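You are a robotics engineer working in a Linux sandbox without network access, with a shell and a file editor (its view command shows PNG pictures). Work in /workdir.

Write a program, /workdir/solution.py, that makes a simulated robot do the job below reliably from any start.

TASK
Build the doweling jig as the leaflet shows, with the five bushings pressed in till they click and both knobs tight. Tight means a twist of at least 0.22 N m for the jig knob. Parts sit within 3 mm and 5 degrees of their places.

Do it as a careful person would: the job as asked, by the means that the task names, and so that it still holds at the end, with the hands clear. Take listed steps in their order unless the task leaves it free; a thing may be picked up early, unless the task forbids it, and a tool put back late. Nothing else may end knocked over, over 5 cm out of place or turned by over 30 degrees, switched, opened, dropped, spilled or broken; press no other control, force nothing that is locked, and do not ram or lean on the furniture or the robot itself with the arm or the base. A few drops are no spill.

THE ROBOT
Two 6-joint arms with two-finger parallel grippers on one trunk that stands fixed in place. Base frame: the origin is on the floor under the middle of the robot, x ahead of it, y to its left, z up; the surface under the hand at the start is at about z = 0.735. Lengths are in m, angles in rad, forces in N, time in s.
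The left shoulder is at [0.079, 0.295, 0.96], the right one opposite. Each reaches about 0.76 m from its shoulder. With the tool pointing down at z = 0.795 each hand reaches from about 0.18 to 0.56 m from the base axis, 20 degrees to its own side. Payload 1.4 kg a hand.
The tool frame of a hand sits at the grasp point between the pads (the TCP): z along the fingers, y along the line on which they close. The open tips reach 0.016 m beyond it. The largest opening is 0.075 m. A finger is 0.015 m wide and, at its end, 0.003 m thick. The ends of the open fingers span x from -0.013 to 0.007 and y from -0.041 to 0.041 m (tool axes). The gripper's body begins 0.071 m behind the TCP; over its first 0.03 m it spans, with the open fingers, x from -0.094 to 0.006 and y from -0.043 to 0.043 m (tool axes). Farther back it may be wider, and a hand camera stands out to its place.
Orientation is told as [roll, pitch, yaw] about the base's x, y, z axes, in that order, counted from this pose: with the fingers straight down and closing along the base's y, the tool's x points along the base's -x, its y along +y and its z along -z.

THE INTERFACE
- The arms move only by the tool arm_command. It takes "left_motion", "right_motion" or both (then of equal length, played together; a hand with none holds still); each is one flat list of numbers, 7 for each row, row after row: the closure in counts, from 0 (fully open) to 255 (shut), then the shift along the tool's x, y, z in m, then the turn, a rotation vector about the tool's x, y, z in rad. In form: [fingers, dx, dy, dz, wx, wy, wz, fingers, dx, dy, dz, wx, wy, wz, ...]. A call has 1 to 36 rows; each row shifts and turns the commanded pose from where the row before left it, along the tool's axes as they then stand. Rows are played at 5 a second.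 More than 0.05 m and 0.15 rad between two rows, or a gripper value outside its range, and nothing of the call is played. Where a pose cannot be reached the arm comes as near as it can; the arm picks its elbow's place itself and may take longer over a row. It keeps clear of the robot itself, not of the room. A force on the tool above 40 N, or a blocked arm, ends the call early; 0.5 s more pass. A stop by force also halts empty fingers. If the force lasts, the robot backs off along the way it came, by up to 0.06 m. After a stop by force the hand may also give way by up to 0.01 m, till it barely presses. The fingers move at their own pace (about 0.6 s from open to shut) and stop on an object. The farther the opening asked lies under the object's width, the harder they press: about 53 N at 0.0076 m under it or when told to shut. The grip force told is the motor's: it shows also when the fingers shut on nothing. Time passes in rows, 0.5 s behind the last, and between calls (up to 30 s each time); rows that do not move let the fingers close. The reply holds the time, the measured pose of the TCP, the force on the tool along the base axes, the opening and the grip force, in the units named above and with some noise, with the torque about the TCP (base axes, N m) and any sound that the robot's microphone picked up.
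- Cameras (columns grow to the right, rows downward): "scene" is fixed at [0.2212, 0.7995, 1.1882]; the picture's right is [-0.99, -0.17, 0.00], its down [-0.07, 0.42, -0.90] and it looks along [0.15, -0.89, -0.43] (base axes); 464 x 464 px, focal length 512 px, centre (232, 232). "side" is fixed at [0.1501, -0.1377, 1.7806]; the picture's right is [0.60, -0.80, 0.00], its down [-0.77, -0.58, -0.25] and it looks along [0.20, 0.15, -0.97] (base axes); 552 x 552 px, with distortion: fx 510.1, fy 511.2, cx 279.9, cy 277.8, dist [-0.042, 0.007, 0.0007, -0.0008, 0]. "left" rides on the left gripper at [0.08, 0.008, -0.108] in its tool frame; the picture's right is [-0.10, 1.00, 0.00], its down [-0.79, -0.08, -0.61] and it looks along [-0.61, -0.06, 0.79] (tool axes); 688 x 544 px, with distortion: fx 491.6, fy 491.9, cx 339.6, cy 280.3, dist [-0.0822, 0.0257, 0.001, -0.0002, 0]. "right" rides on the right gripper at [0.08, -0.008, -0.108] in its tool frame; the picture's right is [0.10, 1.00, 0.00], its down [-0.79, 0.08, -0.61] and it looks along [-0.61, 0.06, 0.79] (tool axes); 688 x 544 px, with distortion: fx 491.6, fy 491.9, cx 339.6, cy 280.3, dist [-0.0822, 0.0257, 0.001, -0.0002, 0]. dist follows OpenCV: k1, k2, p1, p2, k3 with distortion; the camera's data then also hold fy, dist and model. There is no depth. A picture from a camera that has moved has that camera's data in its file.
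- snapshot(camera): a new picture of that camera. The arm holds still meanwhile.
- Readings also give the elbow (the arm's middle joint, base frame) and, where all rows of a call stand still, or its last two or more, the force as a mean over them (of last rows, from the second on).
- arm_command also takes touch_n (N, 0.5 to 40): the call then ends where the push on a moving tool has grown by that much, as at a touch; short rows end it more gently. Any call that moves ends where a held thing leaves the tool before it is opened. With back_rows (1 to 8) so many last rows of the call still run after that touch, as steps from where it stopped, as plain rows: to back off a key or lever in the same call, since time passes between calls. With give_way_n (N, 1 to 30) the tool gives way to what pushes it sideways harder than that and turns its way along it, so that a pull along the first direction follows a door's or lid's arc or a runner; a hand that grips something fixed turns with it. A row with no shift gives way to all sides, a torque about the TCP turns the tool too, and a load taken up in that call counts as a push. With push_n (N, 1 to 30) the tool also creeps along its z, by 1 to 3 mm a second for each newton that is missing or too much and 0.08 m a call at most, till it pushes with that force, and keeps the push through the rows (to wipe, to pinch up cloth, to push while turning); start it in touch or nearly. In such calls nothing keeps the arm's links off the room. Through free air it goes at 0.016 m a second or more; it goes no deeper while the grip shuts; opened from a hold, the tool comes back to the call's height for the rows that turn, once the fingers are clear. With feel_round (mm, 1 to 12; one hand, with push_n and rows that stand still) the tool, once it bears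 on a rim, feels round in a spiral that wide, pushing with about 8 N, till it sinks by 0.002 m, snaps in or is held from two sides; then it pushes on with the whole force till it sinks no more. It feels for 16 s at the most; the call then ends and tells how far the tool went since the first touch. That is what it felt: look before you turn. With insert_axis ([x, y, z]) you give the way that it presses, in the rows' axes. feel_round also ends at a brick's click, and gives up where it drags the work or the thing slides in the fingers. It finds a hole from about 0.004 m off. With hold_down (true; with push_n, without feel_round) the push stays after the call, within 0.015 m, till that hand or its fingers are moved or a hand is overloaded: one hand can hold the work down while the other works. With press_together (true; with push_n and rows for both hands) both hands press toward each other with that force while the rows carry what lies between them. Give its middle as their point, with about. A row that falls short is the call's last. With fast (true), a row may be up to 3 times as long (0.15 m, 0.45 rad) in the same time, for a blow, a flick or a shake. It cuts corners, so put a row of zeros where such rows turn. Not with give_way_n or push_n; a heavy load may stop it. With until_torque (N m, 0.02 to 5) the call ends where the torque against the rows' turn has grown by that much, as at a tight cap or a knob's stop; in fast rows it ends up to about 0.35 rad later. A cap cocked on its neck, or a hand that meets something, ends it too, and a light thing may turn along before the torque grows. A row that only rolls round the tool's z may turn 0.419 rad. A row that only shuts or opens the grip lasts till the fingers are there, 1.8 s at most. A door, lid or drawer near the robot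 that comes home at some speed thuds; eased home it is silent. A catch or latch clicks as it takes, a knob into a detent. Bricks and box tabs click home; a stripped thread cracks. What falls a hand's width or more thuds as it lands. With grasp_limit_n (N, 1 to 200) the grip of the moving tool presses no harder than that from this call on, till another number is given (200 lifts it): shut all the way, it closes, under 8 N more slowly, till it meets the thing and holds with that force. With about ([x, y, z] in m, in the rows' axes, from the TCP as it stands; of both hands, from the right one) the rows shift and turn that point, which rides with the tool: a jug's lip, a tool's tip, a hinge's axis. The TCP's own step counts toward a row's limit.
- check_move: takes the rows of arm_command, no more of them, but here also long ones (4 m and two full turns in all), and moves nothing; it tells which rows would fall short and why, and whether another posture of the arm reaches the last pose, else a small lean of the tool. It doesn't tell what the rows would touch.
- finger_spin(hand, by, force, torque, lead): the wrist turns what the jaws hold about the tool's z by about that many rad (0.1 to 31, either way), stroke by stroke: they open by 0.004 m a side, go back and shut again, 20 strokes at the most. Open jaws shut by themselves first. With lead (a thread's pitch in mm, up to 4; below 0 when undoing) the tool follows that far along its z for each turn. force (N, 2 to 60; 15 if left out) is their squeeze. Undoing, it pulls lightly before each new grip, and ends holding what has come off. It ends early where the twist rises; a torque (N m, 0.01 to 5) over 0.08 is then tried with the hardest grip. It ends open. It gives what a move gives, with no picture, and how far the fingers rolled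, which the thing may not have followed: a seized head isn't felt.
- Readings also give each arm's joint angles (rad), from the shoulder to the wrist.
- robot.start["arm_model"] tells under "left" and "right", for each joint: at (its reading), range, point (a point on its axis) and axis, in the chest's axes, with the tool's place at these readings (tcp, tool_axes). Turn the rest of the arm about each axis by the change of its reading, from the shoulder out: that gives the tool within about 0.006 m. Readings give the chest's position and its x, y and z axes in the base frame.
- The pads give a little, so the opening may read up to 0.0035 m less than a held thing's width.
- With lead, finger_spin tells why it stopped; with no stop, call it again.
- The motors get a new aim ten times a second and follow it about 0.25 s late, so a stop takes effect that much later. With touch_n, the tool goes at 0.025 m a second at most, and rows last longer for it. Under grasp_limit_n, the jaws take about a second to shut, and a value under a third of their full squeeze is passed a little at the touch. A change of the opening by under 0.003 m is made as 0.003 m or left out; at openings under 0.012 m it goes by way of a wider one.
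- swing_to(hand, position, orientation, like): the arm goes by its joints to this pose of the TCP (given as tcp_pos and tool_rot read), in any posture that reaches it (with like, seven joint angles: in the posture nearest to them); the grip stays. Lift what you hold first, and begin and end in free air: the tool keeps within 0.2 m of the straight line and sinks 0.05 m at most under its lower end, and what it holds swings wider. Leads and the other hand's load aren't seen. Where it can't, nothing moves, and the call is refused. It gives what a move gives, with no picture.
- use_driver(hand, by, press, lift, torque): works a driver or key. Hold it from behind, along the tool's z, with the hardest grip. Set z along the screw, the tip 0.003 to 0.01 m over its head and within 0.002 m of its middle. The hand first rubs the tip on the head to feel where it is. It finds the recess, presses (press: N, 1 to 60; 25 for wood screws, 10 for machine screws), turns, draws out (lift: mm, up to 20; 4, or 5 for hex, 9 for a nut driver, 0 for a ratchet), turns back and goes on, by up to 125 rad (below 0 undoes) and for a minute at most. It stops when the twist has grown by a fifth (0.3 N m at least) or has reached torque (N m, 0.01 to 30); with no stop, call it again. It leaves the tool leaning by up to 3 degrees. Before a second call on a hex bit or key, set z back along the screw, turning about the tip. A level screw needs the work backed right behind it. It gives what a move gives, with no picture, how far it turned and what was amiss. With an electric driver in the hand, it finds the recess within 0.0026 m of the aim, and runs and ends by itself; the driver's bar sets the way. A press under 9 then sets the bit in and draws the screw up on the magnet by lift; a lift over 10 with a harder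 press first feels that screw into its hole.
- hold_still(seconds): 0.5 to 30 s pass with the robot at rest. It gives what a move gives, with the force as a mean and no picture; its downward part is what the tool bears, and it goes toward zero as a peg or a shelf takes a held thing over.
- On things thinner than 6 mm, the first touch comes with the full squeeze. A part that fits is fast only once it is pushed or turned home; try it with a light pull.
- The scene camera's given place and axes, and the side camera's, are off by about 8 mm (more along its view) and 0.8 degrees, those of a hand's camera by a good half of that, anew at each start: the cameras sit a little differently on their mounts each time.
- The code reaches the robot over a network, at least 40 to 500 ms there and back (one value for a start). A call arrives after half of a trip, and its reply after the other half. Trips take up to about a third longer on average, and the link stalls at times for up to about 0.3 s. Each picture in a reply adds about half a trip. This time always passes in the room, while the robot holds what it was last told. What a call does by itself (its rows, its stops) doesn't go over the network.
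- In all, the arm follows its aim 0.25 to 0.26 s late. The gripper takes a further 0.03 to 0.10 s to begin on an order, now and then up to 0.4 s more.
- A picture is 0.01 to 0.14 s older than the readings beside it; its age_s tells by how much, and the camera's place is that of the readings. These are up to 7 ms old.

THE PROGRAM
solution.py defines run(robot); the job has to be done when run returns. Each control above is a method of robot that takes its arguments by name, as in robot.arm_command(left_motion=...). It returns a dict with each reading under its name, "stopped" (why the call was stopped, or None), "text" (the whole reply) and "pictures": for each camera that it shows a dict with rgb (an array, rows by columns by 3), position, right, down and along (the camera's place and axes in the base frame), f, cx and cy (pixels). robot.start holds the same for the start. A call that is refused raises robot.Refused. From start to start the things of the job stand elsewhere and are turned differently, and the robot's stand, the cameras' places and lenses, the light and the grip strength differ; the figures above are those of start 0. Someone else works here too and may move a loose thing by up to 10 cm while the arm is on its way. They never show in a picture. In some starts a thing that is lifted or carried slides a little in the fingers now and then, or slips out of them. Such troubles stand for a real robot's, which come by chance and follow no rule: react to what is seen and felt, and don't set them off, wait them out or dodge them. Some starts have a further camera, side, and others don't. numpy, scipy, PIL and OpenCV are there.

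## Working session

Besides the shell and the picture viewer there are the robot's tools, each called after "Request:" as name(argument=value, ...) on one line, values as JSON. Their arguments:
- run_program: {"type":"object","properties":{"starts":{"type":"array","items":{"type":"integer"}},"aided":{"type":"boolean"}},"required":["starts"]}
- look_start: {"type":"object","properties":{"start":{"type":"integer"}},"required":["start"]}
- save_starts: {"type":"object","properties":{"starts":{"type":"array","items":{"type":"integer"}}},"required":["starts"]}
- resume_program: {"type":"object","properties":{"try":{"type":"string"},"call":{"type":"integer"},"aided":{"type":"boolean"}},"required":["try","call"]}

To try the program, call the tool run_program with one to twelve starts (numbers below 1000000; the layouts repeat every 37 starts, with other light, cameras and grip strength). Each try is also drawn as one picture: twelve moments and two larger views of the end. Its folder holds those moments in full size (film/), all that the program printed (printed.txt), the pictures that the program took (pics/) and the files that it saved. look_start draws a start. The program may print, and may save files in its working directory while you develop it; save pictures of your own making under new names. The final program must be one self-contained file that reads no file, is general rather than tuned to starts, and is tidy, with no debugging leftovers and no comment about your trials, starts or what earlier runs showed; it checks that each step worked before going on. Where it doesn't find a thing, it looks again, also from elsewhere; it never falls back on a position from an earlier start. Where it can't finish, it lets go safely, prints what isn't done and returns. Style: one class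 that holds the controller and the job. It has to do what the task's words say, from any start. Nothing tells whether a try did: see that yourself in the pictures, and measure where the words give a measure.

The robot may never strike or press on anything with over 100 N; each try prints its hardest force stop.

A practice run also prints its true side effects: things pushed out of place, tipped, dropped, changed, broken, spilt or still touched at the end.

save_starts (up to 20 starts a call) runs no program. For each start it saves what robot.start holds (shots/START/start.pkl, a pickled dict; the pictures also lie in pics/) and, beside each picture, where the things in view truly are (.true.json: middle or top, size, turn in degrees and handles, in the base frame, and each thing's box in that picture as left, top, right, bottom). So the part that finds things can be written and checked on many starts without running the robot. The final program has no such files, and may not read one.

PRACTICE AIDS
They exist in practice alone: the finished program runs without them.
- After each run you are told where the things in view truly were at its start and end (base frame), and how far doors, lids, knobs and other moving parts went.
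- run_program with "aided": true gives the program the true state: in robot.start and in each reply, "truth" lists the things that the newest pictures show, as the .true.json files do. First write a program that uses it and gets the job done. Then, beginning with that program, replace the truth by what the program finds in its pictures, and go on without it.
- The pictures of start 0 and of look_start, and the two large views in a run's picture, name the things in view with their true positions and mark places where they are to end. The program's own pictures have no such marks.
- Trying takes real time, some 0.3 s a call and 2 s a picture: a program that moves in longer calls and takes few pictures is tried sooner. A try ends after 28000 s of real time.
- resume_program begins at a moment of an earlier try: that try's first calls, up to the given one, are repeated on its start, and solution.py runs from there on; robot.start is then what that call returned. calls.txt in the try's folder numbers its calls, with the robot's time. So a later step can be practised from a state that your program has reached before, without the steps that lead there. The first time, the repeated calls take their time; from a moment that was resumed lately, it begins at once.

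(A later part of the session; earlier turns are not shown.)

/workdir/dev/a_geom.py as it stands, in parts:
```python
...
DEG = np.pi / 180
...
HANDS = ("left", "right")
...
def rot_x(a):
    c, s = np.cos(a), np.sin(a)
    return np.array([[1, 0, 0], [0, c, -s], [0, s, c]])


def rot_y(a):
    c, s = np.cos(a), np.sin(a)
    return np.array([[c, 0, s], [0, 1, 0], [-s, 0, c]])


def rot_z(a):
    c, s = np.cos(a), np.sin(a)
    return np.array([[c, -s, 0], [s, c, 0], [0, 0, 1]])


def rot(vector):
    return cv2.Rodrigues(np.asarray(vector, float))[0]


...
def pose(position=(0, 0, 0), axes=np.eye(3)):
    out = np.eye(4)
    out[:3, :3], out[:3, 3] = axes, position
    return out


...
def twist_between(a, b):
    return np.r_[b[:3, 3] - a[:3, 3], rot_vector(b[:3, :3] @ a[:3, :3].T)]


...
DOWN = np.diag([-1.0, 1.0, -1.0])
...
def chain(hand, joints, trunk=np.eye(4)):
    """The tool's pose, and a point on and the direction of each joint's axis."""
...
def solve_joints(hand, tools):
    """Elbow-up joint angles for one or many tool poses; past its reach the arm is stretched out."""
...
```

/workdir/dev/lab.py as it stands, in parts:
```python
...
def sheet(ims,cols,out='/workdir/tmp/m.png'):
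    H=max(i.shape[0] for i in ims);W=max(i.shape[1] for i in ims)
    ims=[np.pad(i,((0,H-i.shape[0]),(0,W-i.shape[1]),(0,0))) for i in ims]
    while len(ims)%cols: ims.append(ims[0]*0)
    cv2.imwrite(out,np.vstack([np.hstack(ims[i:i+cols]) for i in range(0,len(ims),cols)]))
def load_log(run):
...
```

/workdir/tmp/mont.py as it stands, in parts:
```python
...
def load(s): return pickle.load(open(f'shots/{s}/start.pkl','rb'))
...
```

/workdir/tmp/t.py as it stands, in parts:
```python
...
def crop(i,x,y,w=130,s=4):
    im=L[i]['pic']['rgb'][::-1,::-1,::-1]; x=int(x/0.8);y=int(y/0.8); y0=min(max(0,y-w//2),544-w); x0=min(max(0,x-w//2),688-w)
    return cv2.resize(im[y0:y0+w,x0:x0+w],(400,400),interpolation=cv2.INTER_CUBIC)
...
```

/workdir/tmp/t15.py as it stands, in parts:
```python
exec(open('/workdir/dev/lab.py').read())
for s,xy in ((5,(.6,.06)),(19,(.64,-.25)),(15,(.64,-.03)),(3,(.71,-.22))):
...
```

```bash
cd /workdir && cat runs/012_start14/printed.txt | cut -c1-220 | head -75
```

```text
[155 186s] == checkpoint large bushing
[155 186s] plan large bushing right 0.0 stage False lean 0.0
[157 190s]   sight large bushing 0.84 in tool [ 0.25 -1.77  1.23] [-0.02  0.08 -0.04]
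[166 200s]   width 0.0214 50.8
[169 208s]   sight bed 0.95 in tool [0.18 0.44 0.31] [-0.02  0.08  0.17]
[169 208s]   sight bar 0.89 in tool [-1.12  0.81  0.2 ] [-2.56 -0.54  0.06]
[169 208s]   sight large bushing 0.79 in tool [-0.47 -0.02 -0.38] [ 0.09  0.3  -0.  ]
[173 213s]   settled True [ 0.19  0.05 18.84 -0.11 -0.12 -0.08] [0.5, 0.6, -0.6]
[174 213s]   sight large bushing 0.81 in tool [-0.02  0.02  0.04] [-0.03 -0.01  0.  ]
[175 214s]   down to 13 [-0.58  1.46 16.25  0.23  0.18 -0.13] [1.2, 0.6, -0.3]
[176 216s]   down to 9 [-0.99  1.62 15.85  0.3   0.2   0.16] [0.5, -0.5, 5.8]
[177 233s]   ! arm_command None ['the right tool went since the first touch: [0.0003, 0.0004, -0.0002]']
[177 233s]   felt [-1.12  2.34 14.71  1.54  2.6  -0.04] [-1.7, -1.4, 10.7]
[178 233s]   sight large bushing 0.81 in tool [ 0.02 -0.01 -0.05] [-0.05 -0.05  0.  ]
[181 235s]   sight bed 0.96 in tool [ 1.13 -0.38  0.55] [ 0.04  0.05 -0.17]
[181 235s]   sight large bushing 0.37 in tool [ 1.67 -2.62  3.13] [-0.2  -0.34  0.01]
[181 235s]   placed [-1.77 -0.46 11.55  1.83  2.37 -0.1 ] [-0.9, -0.4, -1.3]
[183 239s]   sight bed 0.86 in tool [-0.54  0.56  0.34] [-0.09 -0.05 -0.17]
[189 247s]   pressed 6 [ 0.26  3.93 10.68  0.69 -0.28  0.03] [-0.6, 3.2, 6.0]
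[190 248s]   pressed 12 [ 0.22  3.9  10.19  0.78 -0.48  0.09] [2.3, 4.4, 11.4]
[191 250s]   pressed 20 [-0.22  3.38  8.41  0.85 -0.64  0.09] [1.3, 3.2, 16.7]
[192 252s]   pressed 30 [-0.25  2.81  7.48  1.27 -1.43 -0.01] [0.0, 3.6, 25.1]
[194 253s]   back [ 0.1   3.09  8.3   0.79 -0.1   0.19] [-2.1, 2.2, 13.9]
[196 254s]   sight bed 0.86 in tool [-0.28 -1.14  0.45] [ 0.06 -0.    0.2 ]
[196 254s]   sight large bushing 0.42 in tool [ 0.23  0.34 -4.18] [ 0.   -0.02  0.01]
[196 254s]   now [ -1.78  -8.46 107.65]
[196 254s] == checkpoint medium bushing
[196 254s] plan medium bushing right 1.0 stage False lean 35.0
[198 259s]   sight medium bushing 0.71 in tool [-3.73 -2.37  1.2 ] [ 0.38 -0.35  0.35]
[207 269s]   width 0.0186 50.8
[210 275s]   sight bed 0.95 in tool [0.45 0.25 1.53] [-0.12 -0.1   0.16]
[210 275s]   sight bar 0.88 in tool [ 0.29 -0.53  0.22] [-0.35 -0.54 -0.17]
[210 275s]   sight medium bushing 0.67 in tool [-1.61 -0.1   1.65] [-0.06  0.33 -0.04]
[214 279s]   settled True [-0.31  0.22 20.06 -0.1   0.12 -0.21] [-1.3, -0.6, -0.6]
[215 279s]   sight medium bushing 0.64 in tool [-0.27  0.1   0.56] [ 0.01  0.35 -0.01]
[216 280s]   down to 13 [-0.59  1.61 16.85  0.27  0.32 -0.17] [0.0, -1.0, 0.1]
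[217 282s]   down to 9 [-0.51 -0.62 11.99  0.27  0.24 -0.04] [-0.1, -0.2, 1.0]
[218 283s]   down to 5 [-0.32 -0.19  3.02  0.02 -0.08 -0.07] [0.3, 0.5, -0.1]
[219 283s]   sight medium bushing 0.63 in tool [-0.07  0.05  0.26] [-0.01  0.5  -0.03]
[222 286s]   sight bed 0.96 in tool [0.23 0.62 0.7 ] [-0.11 -0.02  0.07]
[222 286s]   sight medium bushing 0.68 in tool [-3.42  0.66  4.93] [0.11 0.1  0.08]
[222 286s]   placed [ 0.64 -0.17 -3.38  0.4  -0.38 -0.09] [-0.9, -0.6, -0.5]
[224 291s]   sight bed 0.83 in tool [ 0.26 -0.35  0.75] [ 0.05 -0.03  0.38]
[226 294s]   pressed 6 [ 1.48  0.26  2.3   0.33 -0.2  -0.08] [-1.7, -0.1, 7.3]
[227 296s]   pressed 12 [ 2.07  0.34  1.93  0.58 -0.46 -0.03] [-1.6, -1.4, 12.0]
[228 298s]   pressed 20 [11.01  5.62 -9.79  2.03 -2.52  0.06] [-3.5, -0.3, 13.5]
[229 300s]   pressed 30 [ 36.06  13.06 -34.33   4.36  -7.39  -0.5 ] [2.3, 0.4, 5.5]
[231 302s]   back [-19.06 -14.93   2.54  -4.06   6.71  -0.17] [0.8, 0.5, 0.0]
[233 303s]   sight bed 0.81 in tool [3.34 6.22 0.54] [-0.71  0.5  -0.86]
[233 303s]   sight medium bushing 0.74 in tool [-2.37  0.24 -5.46] [-0.12  0.05  0.1 ]
[233 303s]   now [-31.57  -7.14  94.55]
[233 303s] == checkpoint medium bushing
[233 303s] plan medium bushing left 2.7 stage False lean 50.0
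[236 310s]   sight medium bushing 0.59 in tool [ 0.53 -0.43 -2.66] [0.14 0.01 0.24]
[244 319s]   width 0.0184 51.3
[247 325s]   sight bed 0.69 in tool [-4.03 -0.92 -0.13] [-0.08 -0.27  0.08]
[247 325s]   sight bar 0.70 in tool [ 1.36  0.07 -1.18] [ 0.29  1.12 -0.82]
[247 325s]   sight medium bushing 0.70 in tool [1.1  0.01 0.26] [-0.18  2.01  0.23]
[252 331s]   settled False [-0.95 -0.32 18.37 -0.11  0.35 -0.04] [-0.7, 0.4, -0.4]
[253 331s]   sight medium bushing 0.79 in tool [ 0.05  0.02 -0.06] [-0.09 -0.    0.12]
[254 332s]   down to 13 [ 0.83  0.54 18.39  0.39 -0.19  0.  ] [0.9, -1.8, 0.3]
[255 351s]   ! arm_command None ['the left tool went since the first touch: [-0.0003, -0.0001, -0.0015]']
[255 351s]   felt [  9.27   3.76  16.53  10.41 -10.24   2.54] [3.1, -1.0, 8.4]
[256 351s]   sight medium bushing 0.78 in tool [ 0.05  0.02 -0.11] [ 0.   -0.12  0.  ]
[259 353s]   sight bed 0.84 in tool [-0.02  0.05 -1.42] [0.07 0.23 0.21]
[259 353s]   sight medium bushing 0.45 in tool [1.74 0.49 1.35] [-1.44  0.75  2.18]
[259 353s]   placed [ 8.83  3.96 14.37 10.23 -7.66  2.42] [3.5, -2.1, 1.3]
[260 357s]   ! arm_command None ['left hand out of reach, approached as far as the arm can: row 13 (row 13: joint 4 at its end (1 is at the shoulder); short by 0.03 m and 0.0 rad)']
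[261 357s]   sight bed 0.82 in tool [ 3.44 -1.6   1.13] [ 0.58  0.36 -1.07]
[267 365s]   pressed 6 [-72.8   98.11 -40.63   0.16   0.23   0.11] [1.8, -1.0, 0.8]
[268 367s]   pressed 12 [-68.17  93.89 -54.26  -0.93  -1.12   0.09] [2.7, -3.2, 4.9]
[269 369s]   pressed 20 [-60.49  85.42 -60.15  -3.23  -3.23   0.17] [-2.9, 3.4, 11.1]
[270 371s]   pressed 30 [-60.37  84.47 -62.18  -3.14  -3.54   0.47] [-6.6, 7.4, 19.4]
[272 372s]   back [-71.65  98.24 -52.59   0.36   0.5   -0.46] [-0.1, -2.2, 3.4]
[274 374s]   sight bed 0.92 in tool [ 0.22 -0.6   0.02] [ 0.15 -0.17 -1.15]
```

View /workdir/runs/012_start14/film.png

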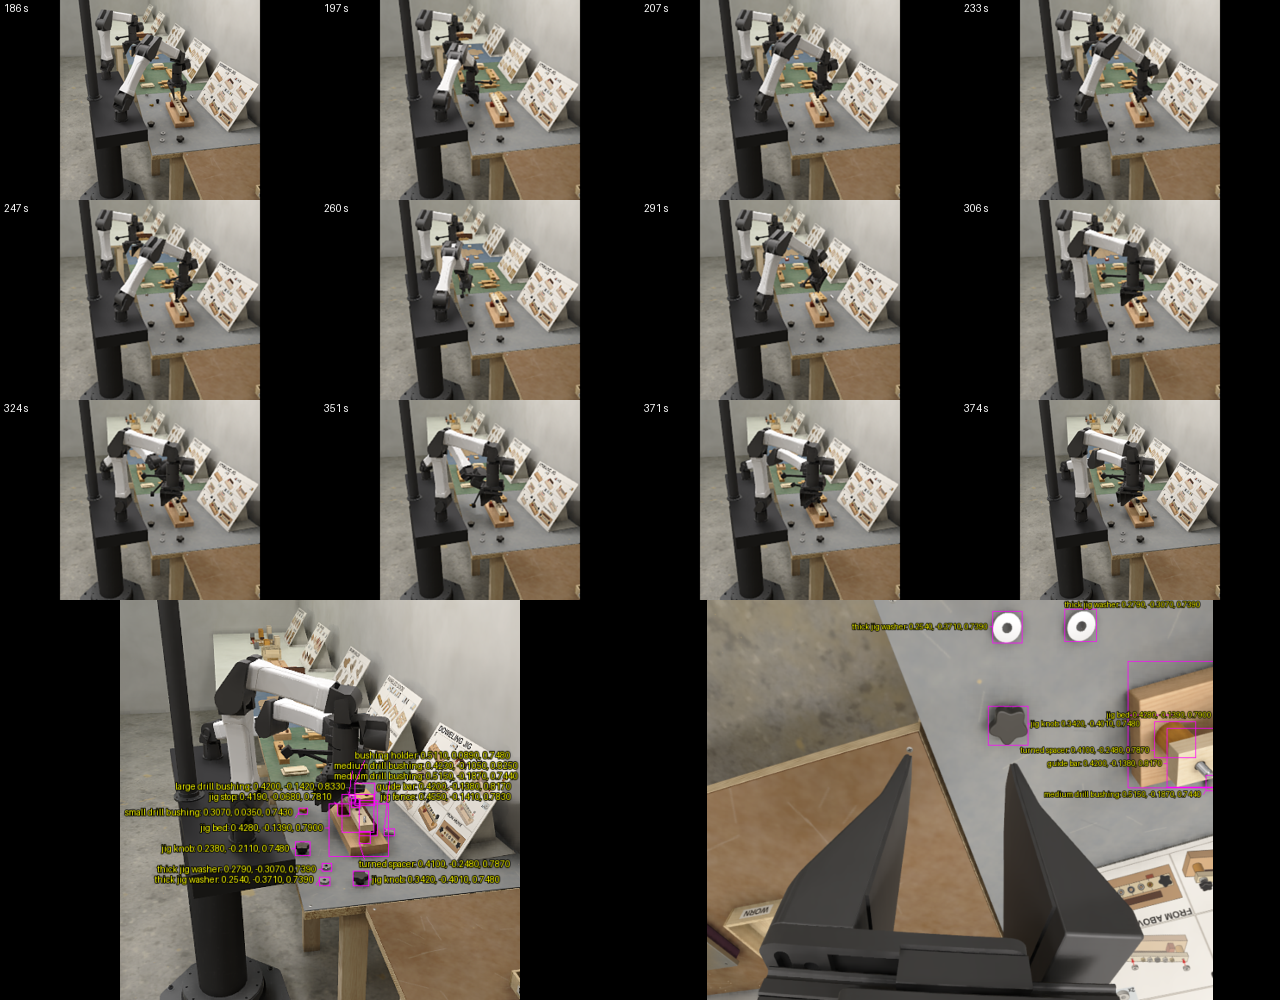

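```bash
cd /workdir && ls runs/012_start14/*.jpg | xargs -n1 basename | tr '\n' ' '; cat > tmp/crop.py <<'E'
import sys,cv2,numpy as np
# crop.py run x y half scale cols n n n   (raw pictures, flipped like the overlays)
exec(open('/workdir/dev/lab.py').read())
run=sys.argv[1]; x,y,half,sc,cols=map(int,sys.argv[2:7]); ims=[]
for n in sys.argv[7:]:
    if n.startswith('v'): im=cv2.imread(f'/workdir/runs/{run}/v{int(n[1:]):03d}.jpg')
    else: im=pickle.load(open(f'/workdir/runs/{run}/view{int(n):03d}.pkl','rb'))[1]['rgb'][::-1,::-1,::-1]
    im=cv2.resize(np.ascontiguousarray(im[max(y-half,0):y+half,max(x-half,0):x+half]),None,fx=sc,fy=sc,interpolation=cv2.INTER_CUBIC); cv2.putText(im,n,(4,16),0,0.6,(0,255,255),2); ims.append(im)
sheet(ims,cols)
E
python3 tmp/crop.py 012_start14 344 272 105 2 3 174 178 181 196 v174 v196
```

```text
v157.jpg v169.jpg v174.jpg v178.jpg v181.jpg v183.jpg v196.jpg v198.jpg v210.jpg v215.jpg v219.jpg v222.jpg v224.jpg v233.jpg v236.jpg v247.jpg v253.jpg v256.jpg v259.jpg v261.jpg v274.jpg 
```

View /workdir/tmp/m.png

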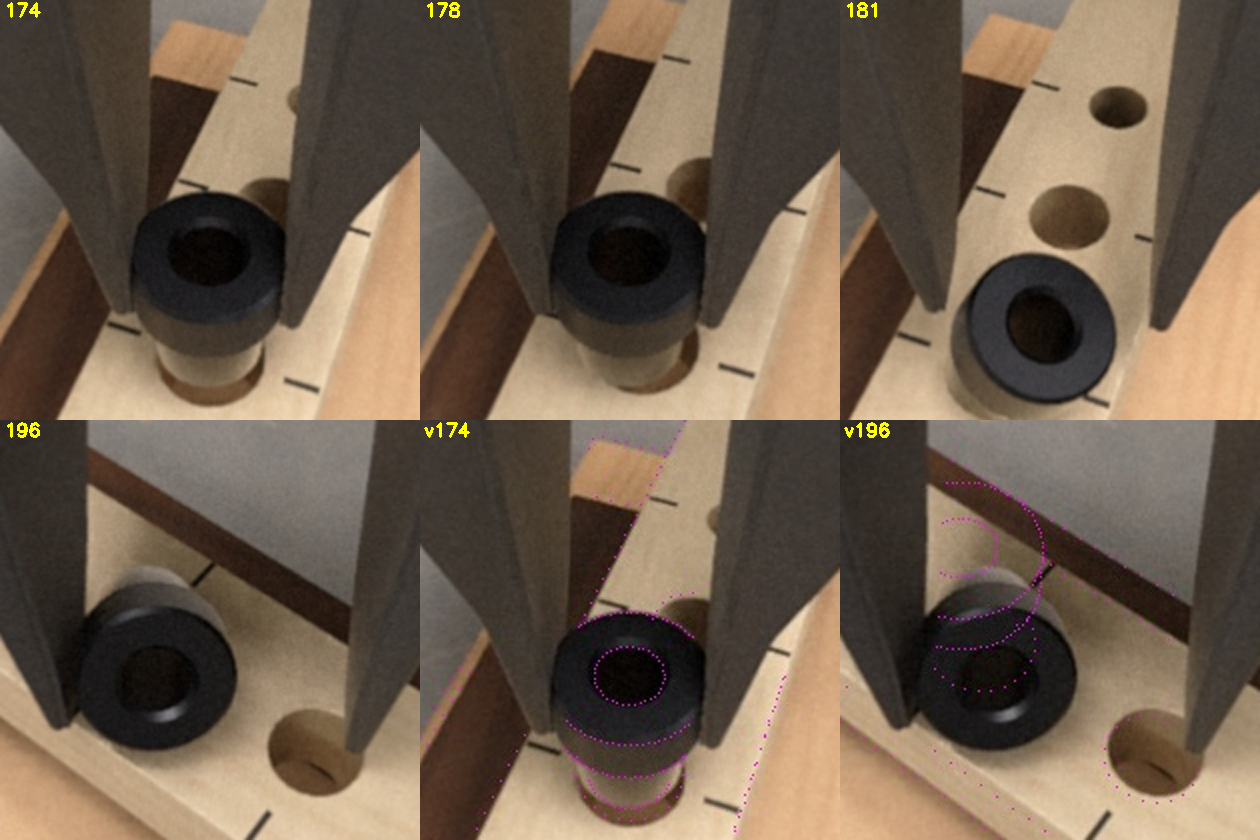

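```bash
cd /workdir && cat > tmp/t20.py <<'E'
exec(open('/workdir/dev/lab.py').read())
def tool_of(o,h):
    r,p,y=o[h+'_tool_rot']; return pose(o[h+'_tcp_pos'],rot_z(y)@rot_y(p)@rot_x(r)@DOWN)
def track(run):
    L=load_log(run); cmd={h:tool_of(L[0][3],h) for h in HANDS}; out=[]; last=L[0][3]
    for n,name,kw,o in L[1:]:
        if name!='arm_command': continue
        for h in HANDS:
            if h+'_motion' in kw:
                R=np.array(kw[h+'_motion']).reshape(-1,7); c0=cmd[h]
                for r in R: cmd[h]=cmd[h]@pose(r[1:4],rot(r[4:]))
                if o['stopped'] or 'push_n' in kw or 'out of reach' in o['text']: cmd[h]=tool_of(o,h); out.append(None); continue
                q=solve_joints(h,tool_of(o,h)); T,P,D=chain(h,q); Jt=np.c_[np.cross(D,T[:3,3]-P),D]
                out.append(Record(n=n,h=h,qc=solve_joints(h,cmd[h]),q=q,q0=solve_joints(h,tool_of(last,h)),qc0=solve_joints(h,c0),tau=Jt@np.r_[o[h+'_force'],o[h+'_torque']],rows=len(R),dt=o['t']-last['t'],F=np.array(o[h+'_force']),e=twist_between(tool_of(o,h),cmd[h])))
        last=o
    return out
if __name__=='__main__':
  for r in track(sys.argv[1])[int(sys.argv[2]):int(sys.argv[3])]:
    if r is None: print('reset'); continue
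    print(r.n,r.h[0],r.rows,'dcmd',(r.qc-r.qc0)/DEG,'dq',(r.q-r.q0)/DEG,'e',(r.qc-r.q)/DEG,'tau',r.tau)
E
python3 tmp/t20.py 010_start14 12 62 | sed 's/  */ /g'
```

```text
19 l 10 dcmd [ 39.14 -27.16 28.4 1.86 18.33 -104.95] dq [ 39.14 -27.52 28.3 2.06 17.79 -104.33] e [ 0.07 0.08 0.02 -0.06 0.34 -0.05] tau [-0.09 0.06 0.66 0.47 -0.16 0.07]
20 r 18 dcmd [ 26.09 23.12 5.01 -48.51 -8.85 102.61] dq [ 25.69 22.66 4.86 -48.14 -8.31 102.69] e [ 0.16 0.17 0.5 -0.24 -0.11 0.02] tau [ 0.02 -0.27 -0.37 -0.19 0.01 0.01]
22 r 3 dcmd [ 0.44 2.9 0.1 -2.51 -0.64 0.2 ] dq [ 0.32 2.61 0.34 -2.53 -0.46 0.14] e [ 0.28 0.46 0.26 -0.22 -0.29 0.08] tau [-0.42 -0.45 -0.18 0.05 -0.14 0.02]
23 r 3 dcmd [ 0.1 2.82 0.93 -3.68 -0.17 0.08] dq [ 0.04 3.12 0.68 -3.29 0.03 0.24] e [ 0.34 0.16 0.51 -0.61 -0.49 -0.07] tau [-0.13 0.24 0.32 0.16 -0.04 -0.02]
24 r 2 dcmd [ 0.06 0.69 0.57 -1.7 -0.21 -0.16] dq [ 0.16 0.76 0.54 -1.85 -0.55 -0.16] e [ 0.25 0.08 0.55 -0.47 -0.15 -0.07] tau [ 0.1 0.39 1.11 0.79 0.05 -0.03]
25 r 2 dcmd [0. 0. 0. 0. 0. 0.] dq [ 0.07 -0.09 0.24 -0.35 -0.02 0.01] e [ 0.17 0.18 0.3 -0.12 -0.13 -0.09] tau [-0.32 -0.07 -0.02 0.05 -0.12 0.02]
26 r 3 dcmd [ 0.04 -5.91 -3.19 9.11 0.04 -0.04] dq [-0.04 -5.56 -2.17 8.19 0.05 0.05] e [ 0.25 -0.17 -0.72 0.8 -0.14 -0.17] tau [-0.12 -0.25 -0.48 -0.32 -0.09 0.04]
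27 r 10 dcmd [ 37.75 -5.69 3.97 4.34 -20.74 -62.76] dq [ 37.81 -5.61 2.81 5.13 -20.64 -62.41] e [ 0.2 -0.25 0.45 0.01 -0.24 -0.53] tau [ 0.06 -0.18 -0.23 -0.12 -0.01 0.01]
28 r 2 dcmd [ 0.08 0.37 2.09 -2.24 -0.12 -0.49] dq [ 0.03 0.1 2.49 -2.45 -0.05 -0.33] e [ 0.25 0.02 0.05 0.22 -0.31 -0.69] tau [ 0.01 0.06 -0.36 -0.32 0.02 -0.02]
30 r 2 dcmd [-0.06 1.46 -1.08 -0.2 -0.47 -0.17] dq [ 0.02 1.33 -0.48 -0.2 -0.58 -0.3 ] e [ 0.17 0.15 -0.55 0.23 -0.19 -0.56] tau [-0.21 0.13 0.25 0.15 -0.08 0.06]
31 r 2 dcmd [-0.07 0.13 -0.6 -0. 0.11 0.13] dq [-0.04 0.18 -1.16 0.23 -0.01 -0.26] e [ 0.13 0.09 0.01 -0.01 -0.08 -0.16] tau [-0.24 0.35 0.68 0.44 -0.08 0.08]
32 r 2 dcmd [-0.04 -0.06 0.56 -0.23 0.12 0.39] dq [ 0.05 0.01 0.08 -0.03 -0.07 0.04] e [ 0.04 0.02 0.49 -0.2 0.11 0.18] tau [-0.5 -0.11 -0.07 0. -0.2 0.07]
33 r 2 dcmd [-0.09 -0.07 0.48 -0.2 0.19 0.35] dq [-0.11 -0.02 0.8 -0.36 0.18 0.59] e [ 0.07 -0.03 0.17 -0.04 0.12 -0.06] tau [ 0.05 -0.14 -0.15 -0.05 0.02 -0.04]
34 r 2 dcmd [ 0.02 -0.06 -0.32 0.16 0.01 -0.24] dq [-0.09 -0.01 -0.15 0.13 0.13 -0.12] e [ 0.18 -0.08 -0. -0.01 -0. -0.18] tau [0.11 0.62 1.13 0.7 0.09 0.06]
36 r 2 dcmd [-0.04 0.68 0.14 -0.86 -0.12 -0.26] dq [ 0.07 0.29 -0.02 -0.64 -0.08 -0.34] e [ 0.07 0.31 0.16 -0.22 -0.04 -0.09] tau [-0.25 -0.22 -0.16 -0.04 -0.12 0.01]
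37 r 2 dcmd [-0.11 0.39 0.16 -0.22 -0.04 0.09] dq [ 0.05 0.47 0.23 -0.43 -0.14 0.09] e [-0.09 0.23 0.09 -0.01 0.06 -0.1 ] tau [-0.06 0.05 0. -0.03 -0.01 0.01]
38 r 2 dcmd [-0.16 -0.08 -0.07 0.21 0.1 -0.01] dq [-0.1 0.01 0.07 0.04 0.04 0.01] e [-0.15 0.15 -0.05 0.15 0.13 -0.12] tau [-0.19 -0.2 -0.33 -0.17 -0.08 -0.05]
39 r 2 dcmd [-0.06 -0.08 -0.14 0.17 0.06 -0.02] dq [-0.02 0.01 -0.01 0.01 0. -0.14] e [-0.19 0.06 -0.18 0.31 0.19 0.01] tau [-0.01 -0.1 0.08 0.1 -0.03 0.05]
40 r 4 dcmd [-0.03 0.89 0.54 -1.48 0.06 0.11] dq [-0.02 0.75 0.26 -1.18 0.01 0.17] e [-0.2 0.2 0.1 0.01 0.24 -0.04] tau [-0.44 0.1 0.32 0.25 -0.18 0.06]
41 r 4 dcmd [-0. 0.94 0.72 -1.56 0.05 -0.06] dq [-0.07 0.89 0.85 -1.86 -0.04 -0.02] e [-0.13 0.24 -0.03 0.32 0.33 -0.08] tau [-0.2 0.12 0.69 0.55 -0.08 0.07]
42 r 3 dcmd [ 0.07 0.51 0.12 -0.41 0.09 -0.04] dq [ 0.09 0.07 0.02 -0.09 0.01 0.03] e [-0.15 0.69 0.08 -0. 0.41 -0.15] tau [-0.04 -0.49 0.09 0.33 -0.01 0.01]
44 r 2 dcmd [0. 0. 0. 0. 0. 0.] dq [ 0. 0.66 -0.2 0.08 -0.01 0.02] e [-0.15 0.03 0.28 -0.09 0.42 -0.18] tau [ 0.31 -0.04 0.3 0.27 0.1 0.03]
45 r 5 dcmd [-0.09 -4.72 -3.54 8.25 0.06 0.09] dq [-0.08 -4.11 -3.06 8.05 0.13 -0.02] e [-0.16 -0.58 -0.2 0.12 0.36 -0.06] tau [-0.13 0.58 0.43 0.08 -0.01 -0.01]
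47 r 14 dcmd [-21.5 20.99 -33.02 20.2 27.28 105.23] dq [-21.37 20.07 -33.38 20.38 27.2 104.84] e [-0.29 0.34 0.16 -0.06 0.44 0.32] tau [-0.32 0.58 1.21 1.04 -0.11 -0.17]
49 r 3 dcmd [-0.04 2.01 1.61 -2.8 -0.11 -0.33] dq [-0.2 1.99 1.58 -2.76 0.23 -0.03] e [-0.13 0.35 0.19 -0.1 0.09 0.02] tau [ 0.08 -0.4 -0.44 -0.25 0.01 0.04]
50 r 3 dcmd [ 0.16 1.9 1.63 -3.52 -0.34 -0.29] dq [ 0.1 2.33 0.75 -2.78 -0.18 -0.09] e [-0.07 -0.08 1.07 -0.84 -0.07 -0.19] tau [ 0.03 -0.41 -1.07 -0.94 0.03 0.15]
51 r 2 dcmd [ 0.06 0.36 1.27 -1.92 -0.16 -0.21] dq [ 0.01 0.41 1.22 -1.89 0. -0.34] e [-0.03 -0.14 1.13 -0.87 -0.23 -0.05] tau [ 0.31 0.03 0.12 0.14 0.07 -0.02]
52 r 2 dcmd [0. 0. 0. 0. 0. 0.] dq [ 0.09 0. 0.07 -0.02 -0.1 0.03] e [-0.12 -0.14 1.06 -0.86 -0.13 -0.08] tau [-0.05 -0.57 -0.41 -0.16 0.1 0.01]
53 r 3 dcmd [-0.01 -4.43 -4.07 8.52 0.04 0.01] dq [-0.13 -3.53 -3.55 8.07 0.01 0.04] e [ 0. -1.03 0.54 -0.41 -0.1 -0.11] tau [-0.67 1.22 1.68 1.15 -0.2 -0.16]
54 r 4 dcmd [ 8.66 -17.68 26.2 -10.47 -0.53 -3.79] dq [ 8.45 -17.91 26.39 -10.67 -0.56 -3.8 ] e [ 0.22 -0.81 0.35 -0.21 -0.07 -0.11] tau [-0.09 0.26 -0.05 -0.19 -0.02 0.02]
55 r 2 dcmd [ 0.17 0.7 0.69 -1.18 0.17 0.03] dq [ 0.29 0.1 0.77 -1.04 0.04 -0.09] e [ 0.1 -0.2 0.27 -0.36 0.06 0.01] tau [ 0.24 0.06 -0.25 -0.26 0.1 0.03]
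57 r 2 dcmd [-0.32 0.92 0.99 -1.85 0.62 0.13] dq [-0.11 0.5 1.24 -1.93 0.22 -0.05] e [-0.11 0.22 0.02 -0.28 0.46 0.19] tau [-0.02 0.47 0.33 0.05 -0.04 -0.01]
58 r 2 dcmd [-0.21 0.41 -0.23 0.08 0.4 0.18] dq [-0.22 0.43 0.06 -0.14 0.51 0.16] e [-0.1 0.21 -0.27 -0.06 0.35 0.22] tau [-0.19 0.06 0.4 0.36 -0.09 -0.05]
59 r 2 dcmd [ 0.01 -0.02 -0.28 0.21 -0.11 0.02] dq [-0.01 0.02 -0.03 0.02 0. 0.01] e [-0.08 0.17 -0.52 0.14 0.23 0.23] tau [ 0.28 0.36 0.48 0.26 0.08 -0.04]
60 r 2 dcmd [ 0.01 -0.04 -0.25 0.2 -0.11 0.02] dq [ 0.01 0.2 -0.75 0.44 -0.06 -0.03] e [-0.08 -0.07 -0.02 -0.1 0.18 0.28] tau [-0.01 0.86 1.47 0.88 -0. -0.13]
61 r 2 dcmd [ 0. -0.24 0.5 -0.24 -0.06 0.05] dq [ 0. -0.01 -0.01 0.02 0. 0. ] e [-0.08 -0.3 0.48 -0.36 0.12 0.33] tau [ 0.58 0.16 0.17 0.1 0.2 -0.01]
63 r 2 dcmd [-0.15 0.32 1.03 -1.45 -0.08 -0.11] dq [-0.01 0.02 1.23 -1.42 -0.22 0.09] e [-0.22 -0. 0.28 -0.39 0.27 0.13] tau [ 0.21 -0.03 -0.19 -0.14 0.06 0.02]
64 r 2 dcmd [-0.14 0.29 -0.18 -0.03 0.15 -0.2 ] dq [-0.22 0.38 0.06 -0.16 0.29 -0.01] e [-0.15 -0.1 0.04 -0.26 0.13 -0.06] tau [-0.28 0.58 0.59 0.23 -0.12 -0.01]
65 r 2 dcmd [ 0.07 -0.1 -0.24 0.13 -0.14 -0.19] dq [ 0.04 0.05 -0.39 0.22 -0.06 -0.06] e [-0.12 -0.25 0.18 -0.36 0.05 -0.18] tau [ 0.12 0.44 1. 0.7 0.01 -0.09]
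66 r 4 dcmd [ 0.04 0.76 0.83 -1.69 -0.08 -0.13] dq [ 0.08 0.41 0.5 -1.01 -0.2 -0.32] e [-0.15 0.1 0.51 -1.04 0.16 0. ] tau [ 0.45 -0.59 -0.29 0.03 0.2 -0.03]
67 r 5 dcmd [-0.03 1.11 0.78 -1.89 0.12 0.18] dq [-0.1 1. 1.09 -2.14 0.11 0.09] e [-0.09 0.21 0.19 -0.79 0.17 0.1 ] tau [-0.01 -0.2 0.83 0.9 -0.16 -0.1 ]
68 r 3 dcmd [ 0.07 0.51 -0.02 -0.46 0. 0.09] dq [ 0.07 -0.01 -0. 0. -0.01 -0.07] e [-0.09 0.74 0.17 -1.25 0.18 0.26] tau [ 0.39 -0.48 0.02 0.34 -0.01 -0.04]
70 r 2 dcmd [0. 0. 0. 0. 0. 0.] dq [-0.01 0.07 -0.02 -0.82 0.05 0.08] e [-0.08 0.66 0.19 -0.43 0.13 0.18] tau [ 0.27 -0.44 -0.15 0.11 0.06 0. ]
71 r 5 dcmd [-0.04 -4.29 -3.81 8.13 0.04 0.04] dq [-0.07 -3.52 -2.91 7.11 -0.09 -0.02] e [-0.05 -0.11 -0.71 0.59 0.27 0.24] tau [ 0.26 0.14 -0.02 -0.1 0.08 -0. ]
73 r 12 dcmd [ 43.35 17.3 -27.26 17.25 -14.11 -8.09] dq [ 43.25 17.59 -29.72 18.71 -13.73 -7.87] e [ 0.05 -0.4 1.75 -0.86 -0.12 0.02] tau [-0.19 -0.02 0.02 0.04 -0.06 0.01]
75 r 3 dcmd [-0.29 2.34 1.11 -2.63 0.2 0.2 ] dq [-0.13 1.69 2.37 -3.24 0.05 0.11] e [-0.11 0.25 0.49 -0.25 0.02 0.12] tau [ 0.48 -0.54 -0.41 -0.12 0.1 -0. ]
76 r 2 dcmd [-0.15 0.61 -1.22 0.61 0.15 0.09] dq [-0.06 0.86 -0.83 0.34 0.07 0.05] e [-0.2 0. 0.09 0.02 0.1 0.16] tau [ 0.29 0.59 0.5 0.2 0.14 -0.02]
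77 r 3 dcmd [-0.05 1.56 1.28 -3.23 0.08 0. ] dq [ 0.03 1.76 0.47 -2.6 -0.07 -0.07] e [-0.28 -0.2 0.91 -0.6 0.25 0.24] tau [-0.28 -0.46 -0.62 -0.43 -0.16 0.06]
78 r 2 dcmd [-0.09 -0.18 0.79 -0.61 0.15 0.08] dq [-0. 0.17 0.35 -0.27 0.05 0.05] e [-0.36 -0.55 1.35 -0.94 0.36 0.26] tau [ 0.26 -0.18 -0.26 -0.18 0.07 0.02]
79 r 2 dcmd [-0.07 0.4 0.88 -1.53 0.11 0.01] dq [-0.43 -0.09 1.56 -2.03 0.37 0.2 ] e [ 0. -0.05 0.67 -0.44 0.1 0.07] tau [ 0.22 -0.1 0.02 0.06 0.04 -0.03]
```

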